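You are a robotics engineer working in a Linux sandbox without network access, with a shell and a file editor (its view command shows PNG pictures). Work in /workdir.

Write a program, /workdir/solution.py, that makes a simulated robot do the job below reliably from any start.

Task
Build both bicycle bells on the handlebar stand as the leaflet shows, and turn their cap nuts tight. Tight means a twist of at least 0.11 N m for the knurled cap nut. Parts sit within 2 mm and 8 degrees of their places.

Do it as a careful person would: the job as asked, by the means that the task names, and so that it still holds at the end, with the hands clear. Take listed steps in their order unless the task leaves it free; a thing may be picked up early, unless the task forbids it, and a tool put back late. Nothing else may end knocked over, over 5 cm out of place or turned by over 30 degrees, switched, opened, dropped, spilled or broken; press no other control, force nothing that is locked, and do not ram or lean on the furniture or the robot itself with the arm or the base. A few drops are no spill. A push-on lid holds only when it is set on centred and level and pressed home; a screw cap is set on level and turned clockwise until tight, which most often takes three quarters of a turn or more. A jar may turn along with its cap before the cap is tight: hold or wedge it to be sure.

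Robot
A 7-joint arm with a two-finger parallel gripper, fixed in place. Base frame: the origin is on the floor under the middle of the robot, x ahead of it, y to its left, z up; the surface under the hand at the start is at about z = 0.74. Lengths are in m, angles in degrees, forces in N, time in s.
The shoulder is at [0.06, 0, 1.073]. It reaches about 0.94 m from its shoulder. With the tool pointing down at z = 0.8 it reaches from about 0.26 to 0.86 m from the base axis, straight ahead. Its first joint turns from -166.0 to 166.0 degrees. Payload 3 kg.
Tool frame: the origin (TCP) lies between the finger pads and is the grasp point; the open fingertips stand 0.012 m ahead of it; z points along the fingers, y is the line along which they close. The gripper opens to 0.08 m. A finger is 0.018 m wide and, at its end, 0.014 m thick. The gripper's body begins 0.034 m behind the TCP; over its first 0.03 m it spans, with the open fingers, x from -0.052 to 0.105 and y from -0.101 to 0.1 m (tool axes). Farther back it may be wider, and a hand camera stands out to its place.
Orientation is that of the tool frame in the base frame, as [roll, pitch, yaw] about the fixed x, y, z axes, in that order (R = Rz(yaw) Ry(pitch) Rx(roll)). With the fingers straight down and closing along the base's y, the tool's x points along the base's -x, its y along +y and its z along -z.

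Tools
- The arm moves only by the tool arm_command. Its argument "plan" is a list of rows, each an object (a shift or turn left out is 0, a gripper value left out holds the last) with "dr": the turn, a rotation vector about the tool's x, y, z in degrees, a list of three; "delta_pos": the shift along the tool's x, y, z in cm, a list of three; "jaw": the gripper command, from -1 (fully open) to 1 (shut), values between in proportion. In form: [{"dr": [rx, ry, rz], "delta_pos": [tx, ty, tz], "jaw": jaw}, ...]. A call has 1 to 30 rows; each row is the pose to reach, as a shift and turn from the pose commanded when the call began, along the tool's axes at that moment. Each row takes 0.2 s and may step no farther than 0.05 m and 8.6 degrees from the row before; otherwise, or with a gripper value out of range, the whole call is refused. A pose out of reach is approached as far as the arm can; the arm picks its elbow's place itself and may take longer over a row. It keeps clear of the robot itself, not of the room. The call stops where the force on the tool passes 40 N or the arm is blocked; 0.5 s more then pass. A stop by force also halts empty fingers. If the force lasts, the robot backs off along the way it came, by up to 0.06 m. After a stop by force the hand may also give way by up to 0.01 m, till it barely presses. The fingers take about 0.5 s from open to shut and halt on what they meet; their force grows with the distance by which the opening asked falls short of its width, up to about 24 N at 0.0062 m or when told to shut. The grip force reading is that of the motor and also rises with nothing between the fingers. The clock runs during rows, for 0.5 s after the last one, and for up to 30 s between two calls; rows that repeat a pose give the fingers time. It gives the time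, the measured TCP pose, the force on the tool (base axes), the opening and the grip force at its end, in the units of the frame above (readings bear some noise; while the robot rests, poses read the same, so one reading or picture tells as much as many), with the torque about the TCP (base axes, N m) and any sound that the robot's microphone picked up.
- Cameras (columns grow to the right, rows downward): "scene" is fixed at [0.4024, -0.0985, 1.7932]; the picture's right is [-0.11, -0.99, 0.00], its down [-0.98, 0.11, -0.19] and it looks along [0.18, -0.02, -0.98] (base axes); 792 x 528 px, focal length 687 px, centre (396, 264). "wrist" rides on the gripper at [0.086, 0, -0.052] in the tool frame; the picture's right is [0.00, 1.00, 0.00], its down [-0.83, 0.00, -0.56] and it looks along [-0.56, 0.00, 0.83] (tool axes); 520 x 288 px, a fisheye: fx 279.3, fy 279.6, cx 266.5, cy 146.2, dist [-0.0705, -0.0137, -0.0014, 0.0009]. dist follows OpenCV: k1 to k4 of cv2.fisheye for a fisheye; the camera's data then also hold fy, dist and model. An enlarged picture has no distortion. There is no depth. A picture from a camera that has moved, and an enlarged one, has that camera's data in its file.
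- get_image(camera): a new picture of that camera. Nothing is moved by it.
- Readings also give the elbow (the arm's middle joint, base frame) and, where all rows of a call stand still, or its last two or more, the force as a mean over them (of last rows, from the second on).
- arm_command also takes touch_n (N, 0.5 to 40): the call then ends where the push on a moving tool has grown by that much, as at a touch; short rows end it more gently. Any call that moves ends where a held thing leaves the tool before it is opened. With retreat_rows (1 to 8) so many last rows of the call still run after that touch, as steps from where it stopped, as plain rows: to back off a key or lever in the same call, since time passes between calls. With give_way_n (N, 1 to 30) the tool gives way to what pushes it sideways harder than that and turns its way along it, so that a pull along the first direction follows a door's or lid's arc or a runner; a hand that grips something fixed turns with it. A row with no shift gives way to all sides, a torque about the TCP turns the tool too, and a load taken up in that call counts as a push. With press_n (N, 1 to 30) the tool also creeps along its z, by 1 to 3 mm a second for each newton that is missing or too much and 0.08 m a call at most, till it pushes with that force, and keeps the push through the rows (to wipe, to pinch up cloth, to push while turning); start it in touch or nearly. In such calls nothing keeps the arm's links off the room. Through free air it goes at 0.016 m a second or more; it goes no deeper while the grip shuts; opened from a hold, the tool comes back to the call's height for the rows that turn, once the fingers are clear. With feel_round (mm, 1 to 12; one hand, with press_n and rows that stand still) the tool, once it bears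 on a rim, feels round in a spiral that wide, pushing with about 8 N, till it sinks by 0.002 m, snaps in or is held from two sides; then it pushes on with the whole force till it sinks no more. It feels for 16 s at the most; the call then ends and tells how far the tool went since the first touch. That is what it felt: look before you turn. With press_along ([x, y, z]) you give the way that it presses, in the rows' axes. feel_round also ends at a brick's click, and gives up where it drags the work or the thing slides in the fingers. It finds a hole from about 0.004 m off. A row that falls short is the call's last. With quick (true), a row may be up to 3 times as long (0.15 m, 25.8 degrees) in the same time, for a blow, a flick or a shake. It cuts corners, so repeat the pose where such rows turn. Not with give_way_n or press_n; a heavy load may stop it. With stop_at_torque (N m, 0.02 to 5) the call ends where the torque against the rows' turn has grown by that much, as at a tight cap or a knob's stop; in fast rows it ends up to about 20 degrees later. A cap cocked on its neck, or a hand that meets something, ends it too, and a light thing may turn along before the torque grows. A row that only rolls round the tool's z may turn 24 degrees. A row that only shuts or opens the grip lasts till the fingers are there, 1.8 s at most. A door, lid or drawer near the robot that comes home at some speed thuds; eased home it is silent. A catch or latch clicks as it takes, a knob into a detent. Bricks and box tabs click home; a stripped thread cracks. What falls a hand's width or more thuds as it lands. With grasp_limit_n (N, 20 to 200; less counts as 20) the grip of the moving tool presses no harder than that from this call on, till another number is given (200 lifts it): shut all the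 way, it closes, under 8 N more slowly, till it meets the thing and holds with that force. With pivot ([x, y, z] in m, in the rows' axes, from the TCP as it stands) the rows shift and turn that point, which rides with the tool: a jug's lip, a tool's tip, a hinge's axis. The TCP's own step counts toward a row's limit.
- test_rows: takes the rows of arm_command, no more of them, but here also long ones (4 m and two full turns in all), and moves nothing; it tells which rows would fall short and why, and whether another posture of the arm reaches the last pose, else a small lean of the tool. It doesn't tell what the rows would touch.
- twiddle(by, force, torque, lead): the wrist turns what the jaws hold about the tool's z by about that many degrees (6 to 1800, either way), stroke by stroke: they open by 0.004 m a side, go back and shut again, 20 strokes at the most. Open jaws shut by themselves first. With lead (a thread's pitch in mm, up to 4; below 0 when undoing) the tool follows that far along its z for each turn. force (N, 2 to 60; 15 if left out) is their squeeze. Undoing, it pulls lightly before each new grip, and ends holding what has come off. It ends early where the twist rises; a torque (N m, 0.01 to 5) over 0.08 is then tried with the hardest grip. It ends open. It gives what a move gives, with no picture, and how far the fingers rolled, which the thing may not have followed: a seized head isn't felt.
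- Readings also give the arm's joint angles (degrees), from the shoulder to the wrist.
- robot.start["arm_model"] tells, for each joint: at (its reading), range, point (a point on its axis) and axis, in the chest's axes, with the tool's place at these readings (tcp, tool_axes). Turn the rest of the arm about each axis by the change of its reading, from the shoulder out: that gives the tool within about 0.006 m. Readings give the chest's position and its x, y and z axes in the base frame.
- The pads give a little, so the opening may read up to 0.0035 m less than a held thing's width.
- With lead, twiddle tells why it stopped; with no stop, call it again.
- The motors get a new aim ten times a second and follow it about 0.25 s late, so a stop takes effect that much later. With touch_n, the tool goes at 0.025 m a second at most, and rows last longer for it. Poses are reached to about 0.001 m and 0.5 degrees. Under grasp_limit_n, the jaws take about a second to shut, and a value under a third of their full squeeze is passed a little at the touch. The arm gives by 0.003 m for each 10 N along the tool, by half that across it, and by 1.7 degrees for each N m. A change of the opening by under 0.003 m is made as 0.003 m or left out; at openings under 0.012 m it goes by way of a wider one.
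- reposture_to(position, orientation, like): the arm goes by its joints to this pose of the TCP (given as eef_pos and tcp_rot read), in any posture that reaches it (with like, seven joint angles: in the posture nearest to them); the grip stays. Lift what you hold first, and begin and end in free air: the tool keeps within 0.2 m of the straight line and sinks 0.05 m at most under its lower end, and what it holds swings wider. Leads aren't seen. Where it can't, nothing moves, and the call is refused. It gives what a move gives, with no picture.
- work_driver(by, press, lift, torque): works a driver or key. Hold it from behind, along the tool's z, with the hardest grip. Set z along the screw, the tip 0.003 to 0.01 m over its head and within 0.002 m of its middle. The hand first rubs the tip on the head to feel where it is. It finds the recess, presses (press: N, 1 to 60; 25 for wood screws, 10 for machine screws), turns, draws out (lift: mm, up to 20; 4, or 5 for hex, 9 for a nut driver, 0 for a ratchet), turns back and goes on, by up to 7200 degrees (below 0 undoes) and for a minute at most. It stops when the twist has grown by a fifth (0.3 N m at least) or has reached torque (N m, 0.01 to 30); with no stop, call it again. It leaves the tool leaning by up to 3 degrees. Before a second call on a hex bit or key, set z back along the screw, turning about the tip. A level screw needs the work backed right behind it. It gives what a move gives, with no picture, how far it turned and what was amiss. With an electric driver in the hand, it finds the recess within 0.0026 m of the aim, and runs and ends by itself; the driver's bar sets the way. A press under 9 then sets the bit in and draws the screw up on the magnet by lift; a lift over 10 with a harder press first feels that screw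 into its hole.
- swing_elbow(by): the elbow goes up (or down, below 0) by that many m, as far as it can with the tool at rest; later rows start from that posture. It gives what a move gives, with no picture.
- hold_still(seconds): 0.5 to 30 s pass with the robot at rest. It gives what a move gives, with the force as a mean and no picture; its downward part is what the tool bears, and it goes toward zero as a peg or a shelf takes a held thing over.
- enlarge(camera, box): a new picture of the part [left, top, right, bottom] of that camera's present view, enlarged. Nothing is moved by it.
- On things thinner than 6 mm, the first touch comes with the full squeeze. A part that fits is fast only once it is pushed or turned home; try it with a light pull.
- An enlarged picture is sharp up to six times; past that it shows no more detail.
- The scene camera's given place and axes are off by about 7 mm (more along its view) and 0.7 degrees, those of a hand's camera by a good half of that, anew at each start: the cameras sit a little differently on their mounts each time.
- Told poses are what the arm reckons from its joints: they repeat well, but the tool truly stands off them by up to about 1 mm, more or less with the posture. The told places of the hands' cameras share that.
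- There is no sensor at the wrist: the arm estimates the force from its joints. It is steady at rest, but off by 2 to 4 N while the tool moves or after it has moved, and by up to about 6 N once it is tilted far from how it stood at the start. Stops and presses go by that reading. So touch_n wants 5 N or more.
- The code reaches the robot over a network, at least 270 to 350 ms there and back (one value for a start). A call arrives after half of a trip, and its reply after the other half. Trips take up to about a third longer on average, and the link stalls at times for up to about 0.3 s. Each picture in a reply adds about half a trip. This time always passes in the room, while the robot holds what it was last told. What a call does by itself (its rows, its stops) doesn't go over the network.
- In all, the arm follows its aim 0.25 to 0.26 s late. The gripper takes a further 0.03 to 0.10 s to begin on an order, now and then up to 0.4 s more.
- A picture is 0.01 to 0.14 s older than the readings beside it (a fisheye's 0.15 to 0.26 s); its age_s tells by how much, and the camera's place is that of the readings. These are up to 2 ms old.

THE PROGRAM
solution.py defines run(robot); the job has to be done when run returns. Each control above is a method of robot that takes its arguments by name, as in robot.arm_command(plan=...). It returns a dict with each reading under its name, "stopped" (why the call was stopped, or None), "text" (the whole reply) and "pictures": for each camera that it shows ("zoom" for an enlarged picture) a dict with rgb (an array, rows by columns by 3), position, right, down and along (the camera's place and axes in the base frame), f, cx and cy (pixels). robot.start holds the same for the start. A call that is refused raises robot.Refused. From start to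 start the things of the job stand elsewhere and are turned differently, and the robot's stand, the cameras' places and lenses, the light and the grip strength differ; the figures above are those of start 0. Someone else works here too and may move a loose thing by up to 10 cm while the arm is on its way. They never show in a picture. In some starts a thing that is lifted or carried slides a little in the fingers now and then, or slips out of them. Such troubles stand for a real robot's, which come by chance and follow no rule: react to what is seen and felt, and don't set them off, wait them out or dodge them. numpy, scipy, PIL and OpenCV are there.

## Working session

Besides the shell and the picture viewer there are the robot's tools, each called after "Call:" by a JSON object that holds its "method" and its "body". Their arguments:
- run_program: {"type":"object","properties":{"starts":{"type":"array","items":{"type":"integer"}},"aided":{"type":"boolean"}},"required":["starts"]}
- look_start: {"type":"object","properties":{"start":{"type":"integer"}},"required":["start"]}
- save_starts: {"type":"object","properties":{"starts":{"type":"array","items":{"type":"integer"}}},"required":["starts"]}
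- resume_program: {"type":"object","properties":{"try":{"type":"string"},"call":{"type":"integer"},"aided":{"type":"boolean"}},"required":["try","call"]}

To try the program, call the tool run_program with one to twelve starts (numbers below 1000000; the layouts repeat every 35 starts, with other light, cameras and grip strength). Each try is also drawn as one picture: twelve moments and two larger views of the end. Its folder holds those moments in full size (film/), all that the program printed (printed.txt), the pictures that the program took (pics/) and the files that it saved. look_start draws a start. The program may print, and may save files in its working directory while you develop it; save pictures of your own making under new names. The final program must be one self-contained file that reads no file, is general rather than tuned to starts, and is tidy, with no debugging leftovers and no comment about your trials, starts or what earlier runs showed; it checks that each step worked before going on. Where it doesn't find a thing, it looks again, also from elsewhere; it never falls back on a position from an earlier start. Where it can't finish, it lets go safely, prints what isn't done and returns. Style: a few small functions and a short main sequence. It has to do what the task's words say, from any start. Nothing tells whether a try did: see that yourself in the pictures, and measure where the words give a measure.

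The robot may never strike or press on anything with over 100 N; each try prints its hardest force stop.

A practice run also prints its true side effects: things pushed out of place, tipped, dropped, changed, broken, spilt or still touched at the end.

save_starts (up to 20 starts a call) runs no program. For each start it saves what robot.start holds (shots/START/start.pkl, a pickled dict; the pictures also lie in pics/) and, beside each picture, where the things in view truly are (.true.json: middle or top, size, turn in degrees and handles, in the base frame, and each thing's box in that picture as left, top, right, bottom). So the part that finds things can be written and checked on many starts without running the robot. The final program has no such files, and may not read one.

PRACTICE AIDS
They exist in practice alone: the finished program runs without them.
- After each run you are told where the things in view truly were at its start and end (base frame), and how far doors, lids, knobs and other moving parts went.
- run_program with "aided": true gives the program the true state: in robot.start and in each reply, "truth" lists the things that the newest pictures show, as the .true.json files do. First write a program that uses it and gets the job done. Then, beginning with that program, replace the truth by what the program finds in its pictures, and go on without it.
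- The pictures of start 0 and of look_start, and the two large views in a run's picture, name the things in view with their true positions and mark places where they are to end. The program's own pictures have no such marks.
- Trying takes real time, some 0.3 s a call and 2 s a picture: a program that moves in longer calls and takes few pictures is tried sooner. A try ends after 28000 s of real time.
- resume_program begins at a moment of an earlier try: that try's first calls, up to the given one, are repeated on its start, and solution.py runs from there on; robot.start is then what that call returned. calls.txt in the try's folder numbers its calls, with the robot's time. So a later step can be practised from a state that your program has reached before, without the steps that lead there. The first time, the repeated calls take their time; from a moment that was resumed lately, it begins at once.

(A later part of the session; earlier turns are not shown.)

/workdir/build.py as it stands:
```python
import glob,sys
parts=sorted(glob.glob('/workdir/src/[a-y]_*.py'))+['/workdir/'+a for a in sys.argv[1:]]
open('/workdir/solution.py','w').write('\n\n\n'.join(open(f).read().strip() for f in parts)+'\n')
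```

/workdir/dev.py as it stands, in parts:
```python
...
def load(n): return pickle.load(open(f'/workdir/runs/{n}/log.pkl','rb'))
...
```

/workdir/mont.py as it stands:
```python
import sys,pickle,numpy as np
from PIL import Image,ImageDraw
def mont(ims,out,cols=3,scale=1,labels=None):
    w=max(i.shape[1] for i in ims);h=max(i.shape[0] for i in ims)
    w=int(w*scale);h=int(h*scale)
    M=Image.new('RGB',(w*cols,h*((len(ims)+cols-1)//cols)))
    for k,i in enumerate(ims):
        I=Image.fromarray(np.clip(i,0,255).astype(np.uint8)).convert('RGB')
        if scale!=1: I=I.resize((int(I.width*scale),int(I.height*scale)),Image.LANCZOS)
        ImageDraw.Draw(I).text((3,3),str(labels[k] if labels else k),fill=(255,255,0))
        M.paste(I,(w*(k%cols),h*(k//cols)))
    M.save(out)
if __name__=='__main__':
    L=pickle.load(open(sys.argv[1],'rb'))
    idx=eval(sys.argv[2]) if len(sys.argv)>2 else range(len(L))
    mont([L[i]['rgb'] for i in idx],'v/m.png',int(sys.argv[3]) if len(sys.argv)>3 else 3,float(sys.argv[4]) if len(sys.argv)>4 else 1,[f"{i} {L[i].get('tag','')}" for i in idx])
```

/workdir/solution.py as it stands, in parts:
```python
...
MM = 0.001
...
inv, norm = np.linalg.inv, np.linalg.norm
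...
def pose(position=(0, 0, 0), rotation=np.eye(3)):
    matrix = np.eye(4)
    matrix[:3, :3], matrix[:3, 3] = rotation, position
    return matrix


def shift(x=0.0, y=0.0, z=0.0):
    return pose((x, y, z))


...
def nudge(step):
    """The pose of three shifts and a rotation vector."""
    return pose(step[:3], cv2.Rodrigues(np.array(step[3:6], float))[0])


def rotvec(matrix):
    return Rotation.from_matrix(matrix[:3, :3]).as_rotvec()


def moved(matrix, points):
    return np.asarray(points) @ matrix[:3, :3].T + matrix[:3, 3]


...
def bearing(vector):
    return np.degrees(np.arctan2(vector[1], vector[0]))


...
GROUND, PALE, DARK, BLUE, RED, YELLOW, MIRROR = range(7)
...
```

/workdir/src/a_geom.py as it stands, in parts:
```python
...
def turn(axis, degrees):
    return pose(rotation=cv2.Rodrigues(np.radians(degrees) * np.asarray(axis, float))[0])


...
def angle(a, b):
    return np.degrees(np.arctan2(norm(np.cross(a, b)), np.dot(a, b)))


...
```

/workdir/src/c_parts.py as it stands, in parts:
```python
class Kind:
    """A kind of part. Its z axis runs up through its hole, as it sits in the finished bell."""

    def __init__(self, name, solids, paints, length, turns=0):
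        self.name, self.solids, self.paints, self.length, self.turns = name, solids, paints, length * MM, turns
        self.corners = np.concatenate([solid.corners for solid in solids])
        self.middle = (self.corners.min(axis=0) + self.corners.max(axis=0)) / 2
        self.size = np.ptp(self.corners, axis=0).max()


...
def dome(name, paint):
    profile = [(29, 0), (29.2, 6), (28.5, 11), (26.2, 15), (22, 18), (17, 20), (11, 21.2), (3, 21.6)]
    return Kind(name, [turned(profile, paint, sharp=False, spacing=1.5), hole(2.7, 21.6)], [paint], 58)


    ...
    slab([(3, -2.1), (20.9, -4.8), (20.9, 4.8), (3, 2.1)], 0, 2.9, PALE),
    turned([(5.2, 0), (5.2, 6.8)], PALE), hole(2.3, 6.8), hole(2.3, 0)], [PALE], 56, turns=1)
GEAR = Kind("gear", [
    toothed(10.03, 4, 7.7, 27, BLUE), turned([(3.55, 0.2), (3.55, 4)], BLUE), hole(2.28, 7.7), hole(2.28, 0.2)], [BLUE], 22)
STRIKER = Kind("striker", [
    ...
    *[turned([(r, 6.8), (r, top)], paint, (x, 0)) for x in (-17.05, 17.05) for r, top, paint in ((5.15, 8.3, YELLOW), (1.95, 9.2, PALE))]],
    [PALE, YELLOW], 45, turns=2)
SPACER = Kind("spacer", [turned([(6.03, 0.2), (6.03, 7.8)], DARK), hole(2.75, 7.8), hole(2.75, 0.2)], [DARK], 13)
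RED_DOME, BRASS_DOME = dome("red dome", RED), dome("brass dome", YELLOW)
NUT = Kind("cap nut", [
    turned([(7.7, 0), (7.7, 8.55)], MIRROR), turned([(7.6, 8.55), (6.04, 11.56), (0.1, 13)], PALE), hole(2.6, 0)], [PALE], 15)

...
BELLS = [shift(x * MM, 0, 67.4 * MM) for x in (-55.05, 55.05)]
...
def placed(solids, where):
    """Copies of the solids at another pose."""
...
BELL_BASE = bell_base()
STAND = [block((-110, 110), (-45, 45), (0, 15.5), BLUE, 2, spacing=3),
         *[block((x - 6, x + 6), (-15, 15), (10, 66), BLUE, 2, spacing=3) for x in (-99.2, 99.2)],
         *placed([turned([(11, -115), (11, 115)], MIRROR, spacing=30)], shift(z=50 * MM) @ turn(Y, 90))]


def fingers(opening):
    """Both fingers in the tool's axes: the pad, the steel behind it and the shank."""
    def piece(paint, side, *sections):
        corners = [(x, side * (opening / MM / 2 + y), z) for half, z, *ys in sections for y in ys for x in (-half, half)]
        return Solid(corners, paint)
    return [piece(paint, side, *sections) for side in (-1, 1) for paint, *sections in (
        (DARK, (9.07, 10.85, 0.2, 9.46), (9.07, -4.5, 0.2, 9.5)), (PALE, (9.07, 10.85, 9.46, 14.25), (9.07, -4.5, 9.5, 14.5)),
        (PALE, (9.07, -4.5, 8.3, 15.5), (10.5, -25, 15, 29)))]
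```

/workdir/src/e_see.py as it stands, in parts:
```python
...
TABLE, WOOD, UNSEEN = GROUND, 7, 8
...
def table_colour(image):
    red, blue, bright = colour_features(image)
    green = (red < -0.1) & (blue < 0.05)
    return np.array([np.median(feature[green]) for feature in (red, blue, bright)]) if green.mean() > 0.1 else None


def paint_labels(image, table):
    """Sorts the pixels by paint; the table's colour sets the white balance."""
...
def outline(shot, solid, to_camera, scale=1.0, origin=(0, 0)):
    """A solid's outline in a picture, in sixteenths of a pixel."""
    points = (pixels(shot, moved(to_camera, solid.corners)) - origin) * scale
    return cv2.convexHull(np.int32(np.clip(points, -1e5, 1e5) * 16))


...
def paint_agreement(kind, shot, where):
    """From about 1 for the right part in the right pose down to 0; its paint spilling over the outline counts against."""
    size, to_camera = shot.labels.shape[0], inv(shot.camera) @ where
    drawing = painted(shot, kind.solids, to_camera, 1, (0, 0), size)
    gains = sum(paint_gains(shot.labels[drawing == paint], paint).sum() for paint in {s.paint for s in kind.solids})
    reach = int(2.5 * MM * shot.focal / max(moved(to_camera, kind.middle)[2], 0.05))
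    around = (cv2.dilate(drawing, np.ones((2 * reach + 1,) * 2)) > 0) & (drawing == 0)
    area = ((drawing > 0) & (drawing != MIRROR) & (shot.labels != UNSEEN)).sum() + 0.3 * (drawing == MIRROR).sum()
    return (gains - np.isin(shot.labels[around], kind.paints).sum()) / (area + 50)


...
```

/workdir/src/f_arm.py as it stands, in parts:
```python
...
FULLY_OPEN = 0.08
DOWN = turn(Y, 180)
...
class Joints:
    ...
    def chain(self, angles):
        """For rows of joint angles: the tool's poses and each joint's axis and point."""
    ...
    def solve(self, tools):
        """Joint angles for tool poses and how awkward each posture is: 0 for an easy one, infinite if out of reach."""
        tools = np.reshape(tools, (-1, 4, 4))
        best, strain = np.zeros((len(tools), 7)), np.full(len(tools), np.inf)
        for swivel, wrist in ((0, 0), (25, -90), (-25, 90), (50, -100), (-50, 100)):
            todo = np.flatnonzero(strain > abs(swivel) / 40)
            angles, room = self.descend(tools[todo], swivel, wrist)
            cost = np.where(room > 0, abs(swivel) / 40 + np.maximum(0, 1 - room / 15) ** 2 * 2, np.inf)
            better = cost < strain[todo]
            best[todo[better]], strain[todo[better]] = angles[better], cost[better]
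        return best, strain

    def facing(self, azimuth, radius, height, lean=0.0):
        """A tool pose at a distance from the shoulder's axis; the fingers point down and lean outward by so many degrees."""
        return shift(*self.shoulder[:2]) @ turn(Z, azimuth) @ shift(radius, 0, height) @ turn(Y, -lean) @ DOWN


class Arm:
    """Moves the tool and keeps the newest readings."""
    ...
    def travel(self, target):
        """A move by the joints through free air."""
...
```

View /workdir/v/m.png

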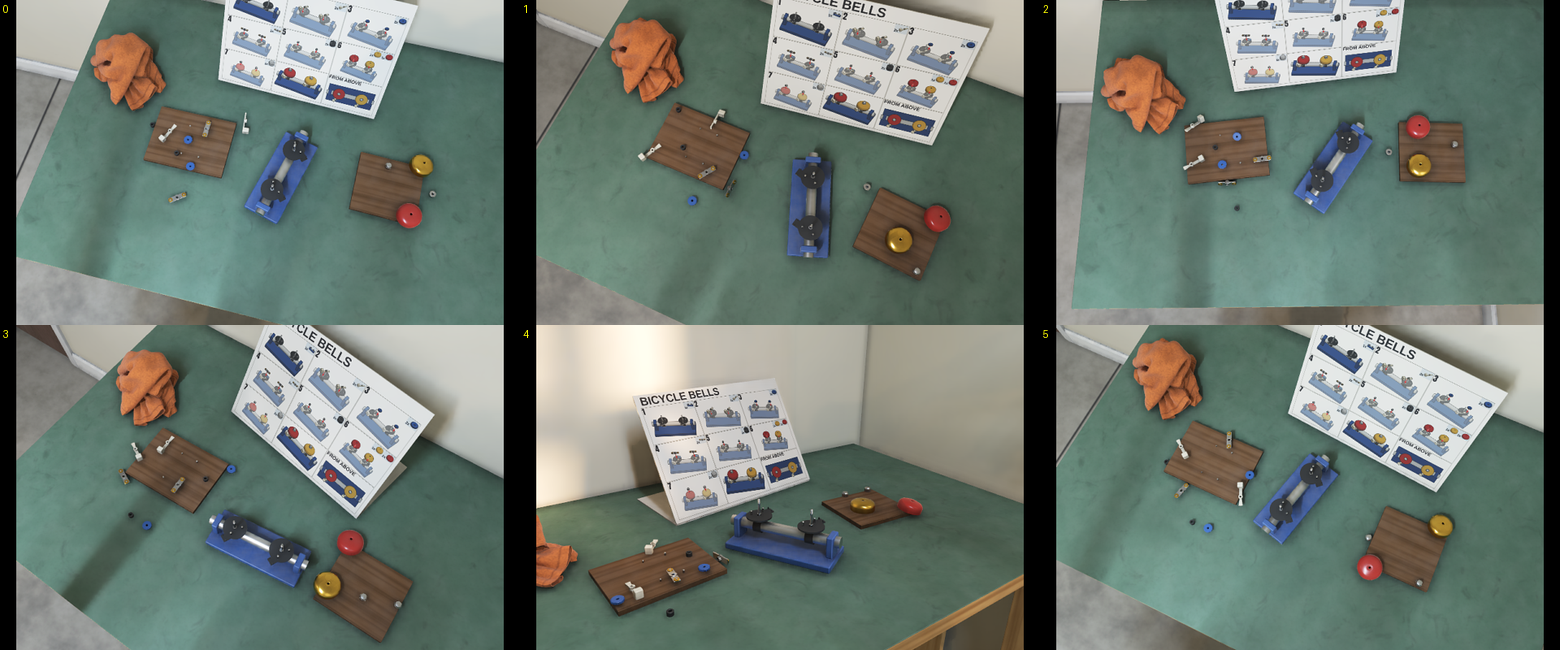

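```bash
cd /workdir; cat > x/t.py <<'E'
import pickle,time
def run(robot):
    a=Arm(robot); L=[]
    print(a.angles)
    t=a.joints.facing(-75,.6,1.07,-24); ok=a.travel(t); print(a.reply['text'])
    for c in ('wrist','scene'): L.append(robot.get_image(camera=c)['pictures'][c])
    for az in (0,-20):
        a.travel(a.joints.facing(az,.5,1.1,0)@turn(Z,90)@turn(Y,-45)); print(a.reply['stopped'],a.angles)
        L.append(robot.get_image(camera='wrist')['pictures']['wrist'])
    pickle.dump(L,open('log.pkl','wb'))
E
python build.py x/t.py
```

```text
(no output)
```

Call:
{"method": "run_program", "body": {"starts": [1,4]}}

```text
start 1: the program ran to its end; ended at 12 s after 7 calls; force stops 0; side effects: none; picture: runs/009_start1/film.png
truly, at the start (base frame, m): bell stand middle [0.548, 0.417, 0.791], turned 30.0 degrees; thumb lever middle [0.55, 0.585, 0.746], turned 51.0 degrees; bell gear middle [0.37, 0.554, 0.754], turned 101.0 degrees; bell striker middle [0.306, 0.504, 0.745], turned 171.0 degrees; bell spacer middle [0.358, 0.602, 0.754], turned 52.0 degrees; red bell dome middle [0.753, 0.177, 0.761], turned -168.0 degrees; thumb lever middle [0.365, 0.662, 0.758], turned 22.0 degrees; bell gear middle [0.399, 0.618, 0.754], turned 4.0 degrees; bell striker middle [0.453, 0.619, 0.755], turned -135.0 degrees; bell spacer middle [0.342, 0.706, 0.744], turned 102.0 degrees; brass bell dome middle [0.859, 0.261, 0.758], turned -127.0 degrees; knurled cap nut middle [0.837, 0.189, 0.746], turned 48.0 degrees; knurled cap nut middle [0.786, 0.302, 0.756], turned 112.0 degrees; dome board middle [0.754, 0.259, 0.745], turned -47.0 degrees
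truly, at the end (base frame, m): bell stand middle [0.548, 0.417, 0.791], turned 30.0 degrees; thumb lever middle [0.55, 0.585, 0.746], turned 51.0 degrees; bell gear middle [0.37, 0.554, 0.754], turned 101.0 degrees; bell striker middle [0.306, 0.504, 0.745], turned 171.0 degrees; bell spacer middle [0.358, 0.602, 0.754], turned 52.0 degrees; red bell dome middle [0.753, 0.177, 0.761], turned -168.0 degrees; thumb lever middle [0.365, 0.662, 0.758], turned 22.0 degrees; bell gear middle [0.399, 0.618, 0.754], turned 4.0 degrees; bell striker middle [0.453, 0.619, 0.755], turned -135.0 degrees; bell spacer middle [0.342, 0.706, 0.744], turned 102.0 degrees; brass bell dome middle [0.859, 0.261, 0.758], turned -127.0 degrees; knurled cap nut middle [0.837, 0.189, 0.746], turned 48.0 degrees; knurled cap nut middle [0.786, 0.302, 0.756], turned 112.0 degrees
[ 1.280e+01 -1.880e+01  1.000e-01  1.437e+02  0.000e+00  5.510e+01
  1.290e+01]
time_s: 3.4
eef_pos: [0.4615, -0.3523, 1.0764]
tcp_rot: [-178.6, -14.8, 134.2]
wrist_force: [-1.5, 1.9, 0.6]
wrist_torque: [-0.2, -0.22, -0.04]
grip_width: 0.08
gripper_force: 0.0
joint angles: [-40.2, 6.4, -1.0, 107.3, -0.1, 81.2, 4.4]
elbow: [0.1491, -0.0769, 1.3781]
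the wrist leant on something, up to 38 N
chest position: [-0.0001, -0.0, 1.0732]
chest axes: [[1.0, 0.0, 0.0], [0.0, 1.0, 0.0], [0.0, 0.0, 1.0]]
hardest press of base, trunk or arm so far: 37 N
stops so far: 1
stopped: the arm was blocked; the commanded pose is now the measured one
None [-32.9  -5.1  46.7 122.9 -41.   77.1 118.9]
None [-55.3  -5.4  49.  122.9 -40.5  76.9 118.3]

start 4: the program ran to its end; ended at 11 s after 7 calls; force stops 0; side effects: none; picture: runs/009_start4/film.png
truly, at the start (base frame, m): bell stand middle [0.707, -0.037, 0.791], turned 32.0 degrees; thumb lever middle [0.72, 0.257, 0.758], turned 5.0 degrees; bell gear middle [0.714, 0.132, 0.754], turned -158.0 degrees; bell striker middle [0.719, 0.188, 0.755], turned -2.0 degrees; bell spacer middle [0.641, 0.225, 0.744], turned -177.0 degrees; red bell dome middle [0.696, -0.39, 0.758], turned -148.0 degrees; thumb lever middle [0.845, 0.183, 0.758], turned -33.0 degrees; bell gear middle [0.702, 0.288, 0.754], turned 103.0 degrees; bell striker middle [0.742, 0.088, 0.746], turned 13.0 degrees; bell spacer middle [0.777, 0.135, 0.754], turned -142.0 degrees; brass bell dome middle [0.755, -0.292, 0.761], turned 60.0 degrees; knurled cap nut middle [0.828, -0.379, 0.756], turned 129.0 degrees; knurled cap nut middle [0.834, -0.308, 0.756], turned 104.0 degrees
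truly, at the end (base frame, m): bell stand middle [0.707, -0.037, 0.791], turned 32.0 degrees; thumb lever middle [0.72, 0.257, 0.758], turned 5.0 degrees; bell gear middle [0.714, 0.132, 0.754], turned -158.0 degrees; bell striker middle [0.719, 0.188, 0.755], turned -2.0 degrees; bell spacer middle [0.641, 0.225, 0.744], turned -177.0 degrees; red bell dome middle [0.696, -0.39, 0.758], turned -148.0 degrees; thumb lever middle [0.845, 0.183, 0.758], turned -33.0 degrees; bell gear middle [0.702, 0.288, 0.754], turned 103.0 degrees; bell striker middle [0.742, 0.088, 0.746], turned 13.0 degrees; bell spacer middle [0.777, 0.135, 0.754], turned -142.0 degrees; brass bell dome middle [0.755, -0.292, 0.761], turned 60.0 degrees; knurled cap nut middle [0.828, -0.379, 0.756], turned 129.0 degrees; knurled cap nut middle [0.834, -0.308, 0.756], turned 104.0 degrees; dome board middle [0.762, -0.314, 0.745], turned -94.0 degrees
[ -4.3 -17.6  -1.6 137.4  -0.6  60.3  -5.5]
time_s: 3.6
eef_pos: [0.2452, -0.5537, 1.0718]
tcp_rot: [179.8, -23.4, 108.3]
wrist_force: [-1.4, 0.1, 0.9]
wrist_torque: [0.14, -0.22, -0.09]
grip_width: 0.0799
gripper_force: 0.0
joint angles: [-69.7, 21.9, -2.4, 86.0, 1.0, 95.6, -0.4]
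elbow: [0.1239, -0.1831, 1.336]
the wrist leant on something, up to 102 N
chest position: [0.0001, 0.0, 1.0732]
chest axes: [[1.0, 0.0, 0.0], [0.0, 1.0, 0.0], [0.0, 0.0, 1.0]]
hardest press of base, trunk or arm so far: 31 N
stops so far: 1
stopped: the arm was blocked; the commanded pose is now the measured one
None [-37.5  -5.5  51.1 122.8 -40.4  76.8 118.5]
None [-57.1  -5.4  50.6 122.7 -40.3  76.9 118.2]
```

```bash
cd /workdir; python - <<'E'
import pickle
from mont import mont
ims=[]
for s in (1,4):
    L=pickle.load(open(f'runs/009_start{s}/log.pkl','rb'))
    ims+=[L[0]['rgb'],L[2]['rgb'],L[3]['rgb']]
mont(ims,'v/m.png',3)
import cv2
ims=[cv2.resize(pickle.load(open(f'shots/{s}/start.pkl','rb'))['pictures']['scene']['rgb'],(264,176),interpolation=cv2.INTER_AREA) for s in range(35)]
mont(ims,'v/m1.png',6)
E
```

```text
(no output)
```

View /workdir/v/m.png

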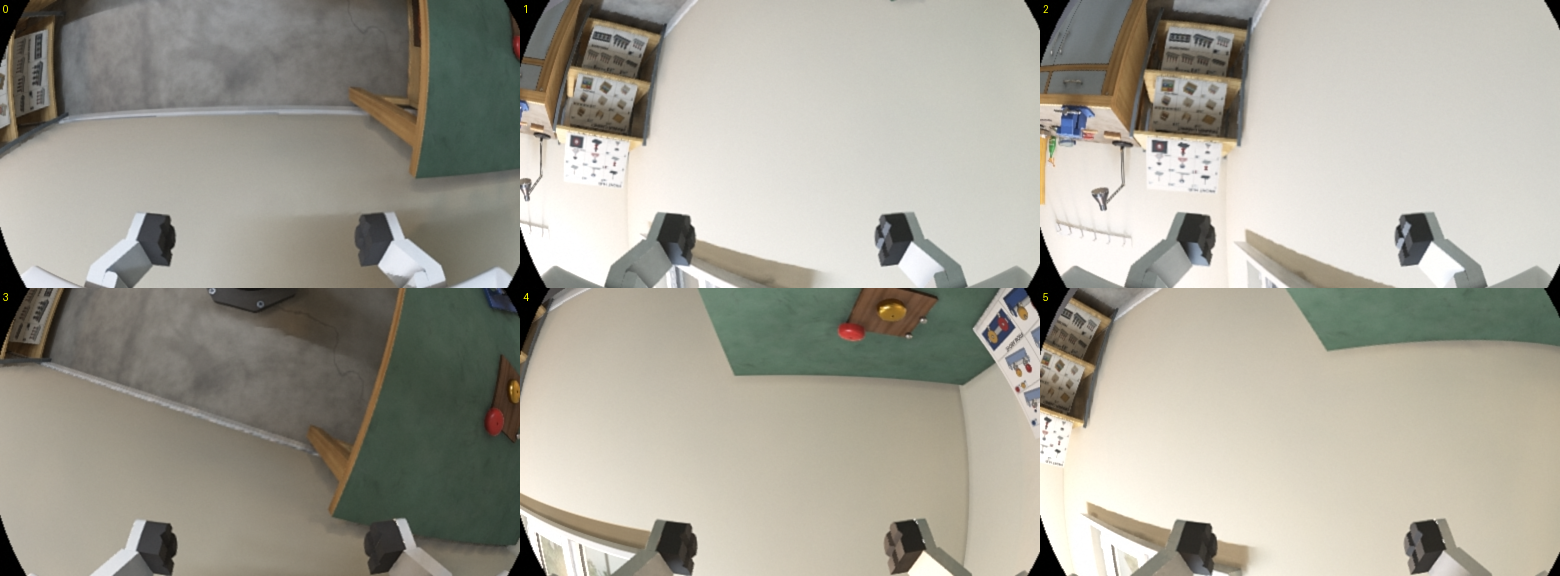

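View /workdir/v/m1.png

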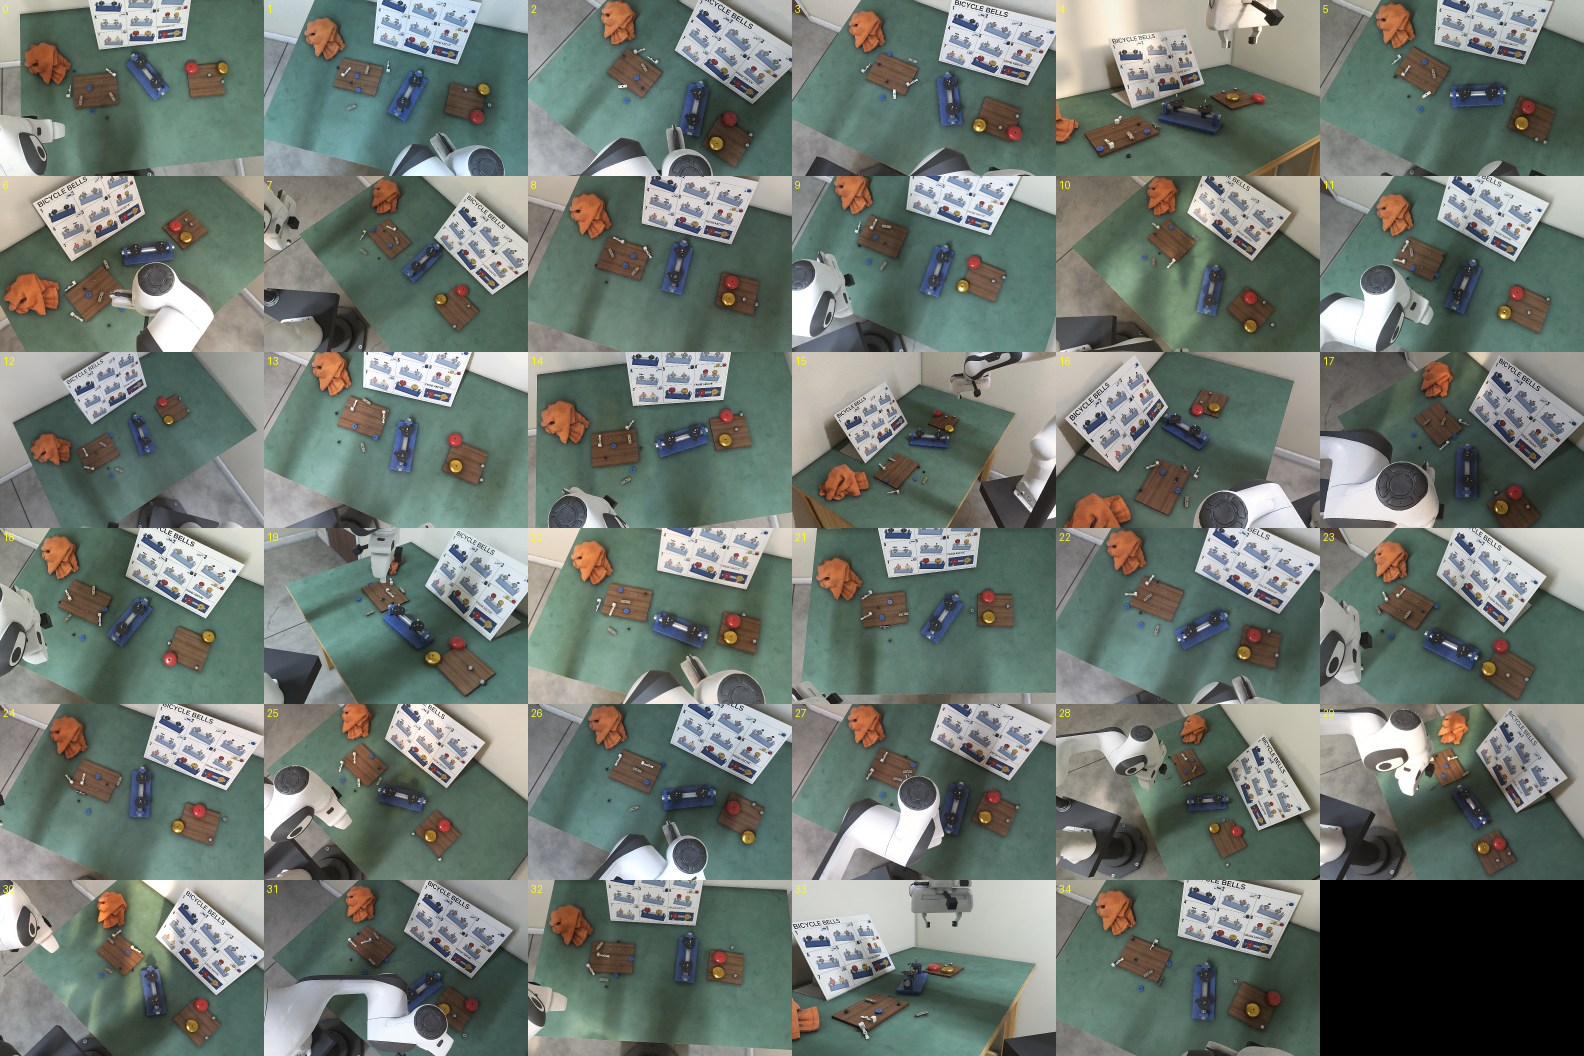

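```bash
cd /workdir
cat > src/g_eye.py <<'E'
# ---------------------------------------------------------------- the hand camera

def camera_pose(picture):
    left, _, right = np.linalg.svd(np.array([picture[axis] for axis in ("right", "down", "along")]).T)
    return pose(picture["position"], left @ right)


class Shot:
    """An enlarged picture with its paints and the poses of camera and tool."""

    def __init__(self, picture, eye):
        self.smooth = cv2.GaussianBlur(np.float32(picture["rgb"]), (0, 0), 0.8)
        self.focal, self.centre = picture["f"], np.array([picture["cx"], picture["cy"]]) - 0.5
        self.told, self.fingers = camera_pose(picture), fingers(eye.arm.opening)
        self.locate(eye)
        colour = table_colour(self.smooth)
        eye.table = eye.table if colour is None else colour
        self.labels = paint_labels(self.smooth, eye.table)
        self.cover(self.fingers, self.tool)

    def locate(self, eye):
        self.tool = self.told @ inv(eye.told_mount)
        self.camera = self.tool @ eye.mount

    def silhouette(self, solids, where, margin=0.0):
        mask, to_camera = np.zeros(self.labels.shape, np.uint8), inv(self.camera) @ where
        for solid in solids:
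            cv2.fillConvexPoly(mask, outline(self, solid, to_camera), 1, shift=4)
        reach = int(min(margin * self.focal / max(norm(to_camera[:3, 3]), 0.05), 20)) + 1
        return cv2.dilate(mask, cv2.getStructuringElement(cv2.MORPH_ELLIPSE, (2 * reach + 1,) * 2)) > 0

    def cover(self, solids, where, margin=0.0):
        self.labels[self.silhouette(solids, where, margin)] = UNSEEN


class Eye:
    """The hand camera: where it is told to sit on the tool, and where it is found to sit."""

    def __init__(self, arm):
        self.arm, self.lens, self.table = arm, arm.robot.start["pictures"]["wrist"], np.array([-0.245, -0.12, 4.4])
        self.told_mount = self.mount = inv(arm.tool) @ camera_pose(self.lens)
        self.mounts = []

    def take(self, point=None, span=1.0):
        """A picture that spans so many metres around a point, or the widest one."""
        lens, (rows, columns) = self.lens, self.lens["rgb"].shape[:2]
        seen = Z if point is None else moved(inv(self.arm.tool @ self.mount), point)
        at = cv2.fisheye.distortPoints((seen[:2] / max(seen[2], 0.01))[None, None], np.array(
            [[lens["f"], 0, lens["cx"]], [0, lens["fy"], lens["cy"]], [0, 0, 1.0]]), np.array(lens["dist"], float))[0, 0]
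        half = np.clip(lens["f"] * np.arctan(span / 2 / norm(seen)), columns / 12, rows / 2)
        x, y = np.clip(at, (half, half / 2), (columns - half, rows - half / 2))
        box = [float(edge) for edge in (x - half, y - half / 2, x + half, y + half / 2)]
        shot = Shot(self.arm.robot.enlarge(camera="wrist", box=box)["pictures"]["zoom"], self)
        self.mounts.append(inv(self.arm.tool) @ shot.told)
        self.arm.tool = shot.tool
        return shot

    def average_told_mount(self):
        steps = [inv(self.told_mount) @ mount for mount in self.mounts]
        self.told_mount = self.told_mount @ nudge(np.median([np.r_[step[:3, 3], rotvec(step)] for step in steps], axis=0))
E
cat > src/h_room.py <<'E'
# ---------------------------------------------------------------- what stands on the table

BOARD = 0.01


def grow(image, reach):
    return cv2.dilate(image, cv2.getStructuringElement(cv2.MORPH_ELLIPSE, (2 * reach + 1,) * 2))


def large_patches(mask, cells):
    _, patches, sizes, _ = cv2.connectedComponentsWithStats(cv2.morphologyEx(np.uint8(mask), cv2.MORPH_OPEN, np.ones((9, 9))))
    return (sizes[:, cv2.CC_STAT_AREA] > cells)[patches] & (patches > 0)


class Room:
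    """Maps of the table, a cell to the millimetre; rows run away from the robot. Heights count from the table's top."""

    def __init__(self, frame):
        self.frame, self.shape = frame @ shift(0.25, -0.75), (850, 1500)
        self.loose, self.bulky, self.built = np.zeros((3, *self.shape), np.float32)

    def cells(self, points):
        local = moved(inv(self.frame), points)
        return tuple(np.clip(np.rint(local[..., k] / MM), 0, self.shape[k] - 1).astype(np.int32) for k in (0, 1))

    def point(self, row, column, height=0.0):
        return moved(self.frame, np.stack(np.broadcast_arrays(row * MM, column * MM, height), axis=-1))

    def window(self, point, reach):
        return tuple(slice(max(int(cell) - reach, 0), min(int(cell) + reach, size)) for cell, size in zip(self.cells(point), self.shape))

    def project(self, shot, labels, height, window):
        """A picture's labels as they fall on the level at that height."""
        rows, columns = window
        to_camera = inv(shot.camera) @ self.frame @ shift(rows.start * MM, columns.start * MM, height)
        lens = np.array([[shot.focal, 0, shot.centre[0]], [0, shot.focal, shot.centre[1]], [0, 0, 1]])
        return cv2.warpPerspective(labels, lens @ (to_camera[:3, [1, 0, 3]] * (MM, MM, 1)), (columns.stop - columns.start, rows.stop - rows.start),
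                                   flags=cv2.INTER_NEAREST | cv2.WARP_INVERSE_MAP, borderValue=UNSEEN)

    def carve(self, shots, window, without=((), np.eye(4))):
        """Renews the heights of loose things: a spot is taken if no picture shows the table or a board behind it."""
        labels = [np.where(shot.silhouette(*without, 1.2 * MM), UNSEEN, cv2.medianBlur(shot.labels, 5 if shot.focal > 500 else 3))
                  .astype(np.uint8) for shot in shots]
        heights = self.loose[window]
        for height in np.array([1, 4, 7, 10, 13, 16, 20, 24, 28, 33]) * MM:
            seen = np.array([self.project(shot, label, height, window) for shot, label in zip(shots, labels)])
            if height < 2 * MM:
                heights[np.all([self.project(shot, shot.labels, height, window) != UNSEEN for shot in shots], axis=0)] = 0
            free = ((seen == TABLE) | ((seen == WOOD) & (height > BOARD + MM))).any(axis=0)
            taken = ~free & ((seen != UNSEEN).sum(axis=0) >= (1 if height < BOARD + MM else 2))
            heights[taken] = np.maximum(heights[taken], height)

    def survey(self, shots):
        """Renews all maps from wide pictures: cloth is taken as a low mound, the leaflet and the wall as a slope."""
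        whole = tuple(slice(0, size) for size in self.shape)
        seen = np.array([self.project(shot, shot.labels, 0.0, whole) for shot in shots])
        table, ground = (seen == TABLE).any(axis=0), ((seen == TABLE) | (seen == WOOD)).any(axis=0)
        cloth = large_patches((seen == RED).any(axis=0) & ~table, 7000)
        tall = large_patches(~ground & ~cloth & (seen != UNSEEN).any(axis=0), 12000)
        self.bulky = np.float32(np.maximum(np.minimum(1.4 * MM * np.cumsum(tall & np.maximum.accumulate(table), axis=0), 0.27) * tall,
                                           np.minimum(0.6 * MM * cv2.distanceTransform(np.uint8(cloth), cv2.DIST_L2, 3), 0.06)))
        self.loose[:] = 0
        self.carve(shots, whole)
        self.loose[tall | cloth] = 0
        self.table = table
        seen = np.array([self.project(shot, shot.labels, BOARD, whole)[::2, ::2] for shot in shots])
        share = (grow(np.uint8(tall | cloth), 5)[::2, ::2] == 0) / np.maximum((seen != UNSEEN).sum(axis=0), 1)
        self.paints = {paint: np.float32((seen == paint).sum(axis=0) * share) for paint in (PALE, DARK, BLUE, RED, YELLOW)}
        self.refresh()

    def add(self, solids, where):
        for solid in solids:
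            corners = moved(where, solid.corners)
            top = np.zeros_like(self.built)
            cv2.fillConvexPoly(top, cv2.convexHull(np.stack(self.cells(corners)[::-1], axis=1)), corners[:, 2].max() - self.frame[2, 3])
            np.maximum(self.built, top, out=self.built)
        self.refresh()

    def refresh(self):
        heights = np.maximum(np.maximum(self.loose, self.bulky), self.built)
        self.fine, self.coarse = grow(heights, 1), grow(heights, 10)

    def gaps(self, points, coarse=False):
        """How far points are above whatever is under them."""
        return points[..., 2] - self.frame[2, 3] - (self.coarse if coarse else self.fine)[self.cells(points)]

    def sightings(self, kind):
        """Places where the paints are as they would be with such a part, the likeliest first."""
        reach = int(0.3 * kind.size / MM) + 2
        disc = np.float32(cv2.getStructuringElement(cv2.MORPH_ELLIPSE, (2 * reach + 1,) * 2)) * 4
        areas = {paint: cv2.filter2D(share, -1, disc) for paint, share in self.paints.items()}
        likeness = 1 - sum(abs(area - kind.paints.get(paint, 0)) for paint, area in areas.items()) / (
            sum(areas.values()) + sum(kind.paints.values()))
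        density = cv2.GaussianBlur(sum(self.paints[paint] for paint in kind.paints), (0, 0), reach / 2.5)
        rows, columns = np.nonzero((density == grow(density, reach)) & (likeness > 0.25))
        order = np.argsort(-likeness[rows, columns])
        return list(self.point(2 * rows[order], 2 * columns[order], BOARD))

    def forget(self, point, reach):
        """Strikes the paints around a point off the survey."""
        for share in self.paints.values():
            cv2.circle(share, tuple(int(cell) // 2 for cell in self.cells(point)[::-1]), int(reach / MM / 2), 0, -1)
E
python - <<'E'
s=open('/workdir/src/c_parts.py').read()
s=s.replace('''    def __init__(self, name, solids, paints, length, turns=0):
        self.name, self.solids, self.paints, self.length, self.turns = name, solids, paints, length * MM, turns
''','''    def __init__(self, name, solids, paints, turns=0):
        self.name, self.solids, self.paints, self.turns = name, solids, paints, turns
''')
s=s.replace("[paint], 58)","{paint: 2700})").replace("[PALE], 56, turns=1","{PALE: 480}, turns=1").replace("[BLUE], 22)","{BLUE: 380})").replace("[PALE, YELLOW], 45, turns=2","{PALE: 350, YELLOW: 130}, turns=2").replace("[DARK], 13)","{DARK: 140})").replace("[PALE], 15)","{PALE: 130, DARK: 70})")
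s=s.replace('''def fingers(opening):''','''WHOLE_STAND = Kind("stand", STAND + [solid for bell in BELLS for solid in placed(BELL_BASE, bell)], {BLUE: 0}, turns=1)


def fingers(opening):''').replace("turn(Y, 90))]\n\n\nWHOLE","turn(Y, 90))]\nWHOLE")
open('/workdir/src/c_parts.py','w').write(s)
s=open('/workdir/src/e_see.py').read()
s=s.replace("np.isin(shot.labels[around], kind.paints)","np.isin(shot.labels[around], list(kind.paints))")
open('/workdir/src/e_see.py','w').write(s)
s=open('/workdir/src/f_arm.py').read()
s=s.replace("1 - room / 15","1 - room / 10")
open('/workdir/src/f_arm.py','w').write(s)
E
cat > t1.py <<'E'
from dev import *
import json
for s in range(35):
    t=json.load(open(f'shots/{s}/pics/000_scene.true.json'))['things']; st=[x for x in t if x['name']=='bell stand'][0]['centre']
    d=pickle.load(open(f'shots/{s}/start.pkl','rb')); p=d['pictures']['scene']; c=camera_pose(p)
    g=c[:3,3]+c[:3,2]*(.74-c[2,3])/c[2,2]
    print(s,round(bearing(g-[.06,0,0])-bearing(np.array(st)-[.06,0,0])),end=' | ')
print({k:v for k,v in d['pictures']['wrist'].items() if k!='rgb'})
E
OMP_NUM_THREADS=1 python t1.py
```

```text
0 5 | 1 5 | 2 15 | 3 11 | 4 -9 | 5 11 | 6 7 | 7 8 | 8 8 | 9 8 | 10 16 | 11 8 | 12 7 | 13 6 | 14 8 | 15 1 | 16 1 | 17 16 | 18 1 | 19 10 | 20 10 | 21 6 | 22 7 | 23 6 | 24 3 | 25 4 | 26 10 | 27 14 | 28 7 | 29 11 | 30 14 | 31 16 | 32 13 | 33 -13 | 34 9 | {'position': array([ 0.395, -0.207,  1.156]), 'right': array([-0.002,  1.   ,  0.002]), 'down': array([0.826, 0.001, 0.563]), 'along': array([ 0.563,  0.003, -0.826]), 'f': 279.3, 'cx': 266.5, 'cy': 146.2, 'fy': 279.6, 'dist': array([-0.07 , -0.014, -0.001,  0.001]), 'model': 'fisheye', 'age_s': 0.245}
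```

```bash
cd /workdir; cat > src/i_plan.py <<'E'
# ---------------------------------------------------------------- choosing poses for the hand

SLACK = 6 * MM
Hold = collections.namedtuple("Hold", "part width")


def grid(*axes):
    return np.array(list(itertools.product(*axes)), float)


def finger_points(opening):
    """Points on the fingers, including the way that they close."""
    tips = grid(np.linspace(-9, 9, 7), np.linspace(-1.5, 14, 6), [12.4])
    shanks = [(x, y + (y > 0) * max(-0.7 * z - 3, 0), z) for x, y, z in grid((-9, 9), (0, 7, 14), (8, 4, 0, -6, -12, -22))]
    shanks += [(0, 14 + max(-0.7 * z - 3, 0), z) for z in (4, -4, -12, -22)]
    points = np.vstack([tips, shanks]) * MM + Y * opening / 2
    return np.vstack([points, points * (1, -1, 1)])


BODY = MM * np.vstack([
    grid((-20, 0, 20), np.linspace(-101, 101, 13), [-34]), grid((-33, 33), np.linspace(-101, 101, 13), (-46, -75, -100)),
    grid([-52.4], np.linspace(-45, 45, 7), (-46, -70, -100)), grid((50, 68), np.linspace(-45, 45, 7), [-48]),
    grid((84, 100), np.linspace(-45, 45, 7), [-54]), grid([105], np.linspace(-45, 45, 7), (-62, -85, -105))])
UNDERSIDE = np.array([-Z] + [moved(turn(Z, yaw) @ turn(Y, lean), -Z) for yaw in range(0, 360, 30) for lean in (30, 65)])


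def spread_over(tools, points):
    return np.einsum("nij,pj->npi", tools[:, :3, :3], points, optimize=True) + tools[:, None, :3, 3]


def intrusion(gaps, margin):
    """A cost for points that come closer than the margin to what is under them."""
    depths = np.maximum(margin - gaps, 0) / MM
    return 3 * np.minimum(depths.max(axis=1), 2) + 0.3 * depths.max(axis=1) + 0.05 * (depths > 1).sum(axis=1)


class Planner:
    """Rates poses of the hand by reach and by room; a cost of about 6 or more means that something is in the way."""

    def __init__(self, joints, room):
        self.joints, self.room = joints, room

    def crowding(self, tools, opening, margin=0.0):
        return (intrusion(self.room.gaps(spread_over(tools, finger_points(opening)), coarse=margin > 0), 0.7 * MM + margin)
                + intrusion(self.room.gaps(spread_over(tools, BODY), coarse=True), 2 * MM + margin))

    def wrist_crowding(self, angles):
        tools, axes, points = self.joints.chain(angles)
        balls = np.stack([tools[:, :3, 3] - 0.14 * tools[:, :3, 2], tools[:, :3, 3] - 0.22 * tools[:, :3, 2],
                          points[:, 5] + 0.05 * axes[:, 5], points[:, 5] - 0.05 * axes[:, 5], points[:, 5] - 0.1 * axes[:, 4]], axis=1)
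        return intrusion(self.room.gaps((balls[:, :, None] + 0.06 * UNDERSIDE).reshape(len(angles), -1, 3), coarse=True), 3 * MM)

    def strain(self, tools):
        angles, strain = self.joints.solve(tools)
        return strain + 2 * self.wrist_crowding(angles)

    def way_is_free(self, start, end, opening, load):
        """Whether a move by the joints keeps the hand and the points that it carries off everything."""
        angles = start + np.linspace(0, 1, int(abs(end - start).max() / 2) + 3)[:, None] * (end - start)
        tools = self.joints.chain(angles)[0]
        gaps = self.room.gaps(spread_over(tools, np.vstack([finger_points(opening), BODY, load])), coarse=True)
        return gaps.min() > 8 * MM + min(abs(end - start).max(), 60) * 0.3 * MM and not self.wrist_crowding(angles).any()

    def viewpoints(self, point, mount, count, near, distance=0.137):
        """Tool poses from which the camera sees the point from clearly different sides."""
        azimuth = bearing(point - self.joints.shoulder)
        choices = grid((0, 0.04), (0, 15, 30), range(-180, 180, 15))
        tools = np.array([self.joints.facing(azimuth, 0, 0, lean) @ turn(Z, yaw) for _, lean, yaw in choices])
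        rays = tools[:, :3, :3] @ mount[:3, 2]
        tools[:, :3, 3] = point - rays * (distance + choices[:, :1]) - tools[:, :3, :3] @ mount[:3, 3]
        sight = point - rays[:, None] * np.arange(0.035, 0.13, 0.004)[:, None]
        cost = (self.strain(tools) + self.crowding(tools, FULLY_OPEN, 0.015) + 0.3 * intrusion(self.room.gaps(sight), 0.008)
                + choices[:, 0] * 15 + choices[:, 1] / 25 + abs(choices[:, 2]) / 300 + 4 * (rays[:, 2] > -0.55))
        cost += np.array([angle(tool[:3, 0], near[:3, 0]) for tool in tools]) / 300
        apart = np.degrees(np.arccos(np.clip(rays @ rays.T, -1, 1)))
        pairs = cost[:, None] * 1.01 + cost + np.maximum(45 - apart, 0) / 8
        chosen = list(np.unravel_index(pairs.argmin(), pairs.shape))
        while len(chosen) < count:
            chosen.append((cost + np.maximum(45 - apart[chosen].min(axis=0), 0) / 8).argmin())
        return tools[chosen[:count]]

    def grasps(self, kind, lying):
        """For each direction from which the part can be taken, the best tool pose: (cost, tool, hold, pitch)."""
        found, offsets = [], grid((0, -3, 3, -6, 6), [0], (2, 4, 6, 7, 8, 9, 10, 11.5, 13)) * MM
        for grip in kind.grips:
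            patch = grid(np.linspace(-1, 1, 3) * grip.half_x, [0], np.linspace(-1, 1, 7) * grip.half_z) * MM
            for yaw, pitch in grid(grip.yaws, range(-180, 180, 4)):
                tool = lying @ shift(*np.array(grip.centre) * MM) @ turn(Z, yaw) @ DOWN @ turn(Y, pitch)
                if abs(tool[2, 1]) > 0.45 or not -45 < np.degrees(np.arctan2(tool[2, 0], -tool[2, 2])) < 62:
                    continue
                tools = np.tile(tool, (len(offsets), 1, 1))
                tools[:, :3, 3] -= offsets @ tool[:3, :3].T
                on_pad = moved(turn(Y, -pitch), patch) + offsets[:, None]
                inside = np.clip(np.minimum(9 - abs(on_pad[..., 0]) / MM, 7.5 - abs(on_pad[..., 2] / MM - 3.5)) / 1.5, 0, 1)
                cost = 8 * (1 - inside.mean(axis=1)) ** 2 + grip.cost + 3 * tool[2, 1] ** 2 + (offsets[:, 0] / (12 * MM)) ** 2
                found.append((cost + (offsets[:, 2] / (16 * MM)) ** 2, tools, grip.width * MM, pitch))
        return found

    def places(self, kind, hold, seat):
        """The tool poses that put a held part on its seat, and their costs."""
        yaws = np.arange(0, 360, 360 / (kind.turns or 24))
        tools = np.array([seat @ turn(Z, yaw) @ inv(hold.part) for yaw in yaws])
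        return tools, self.crowding(tools, hold.width + SLACK)
E
```

```text
(no output)
```

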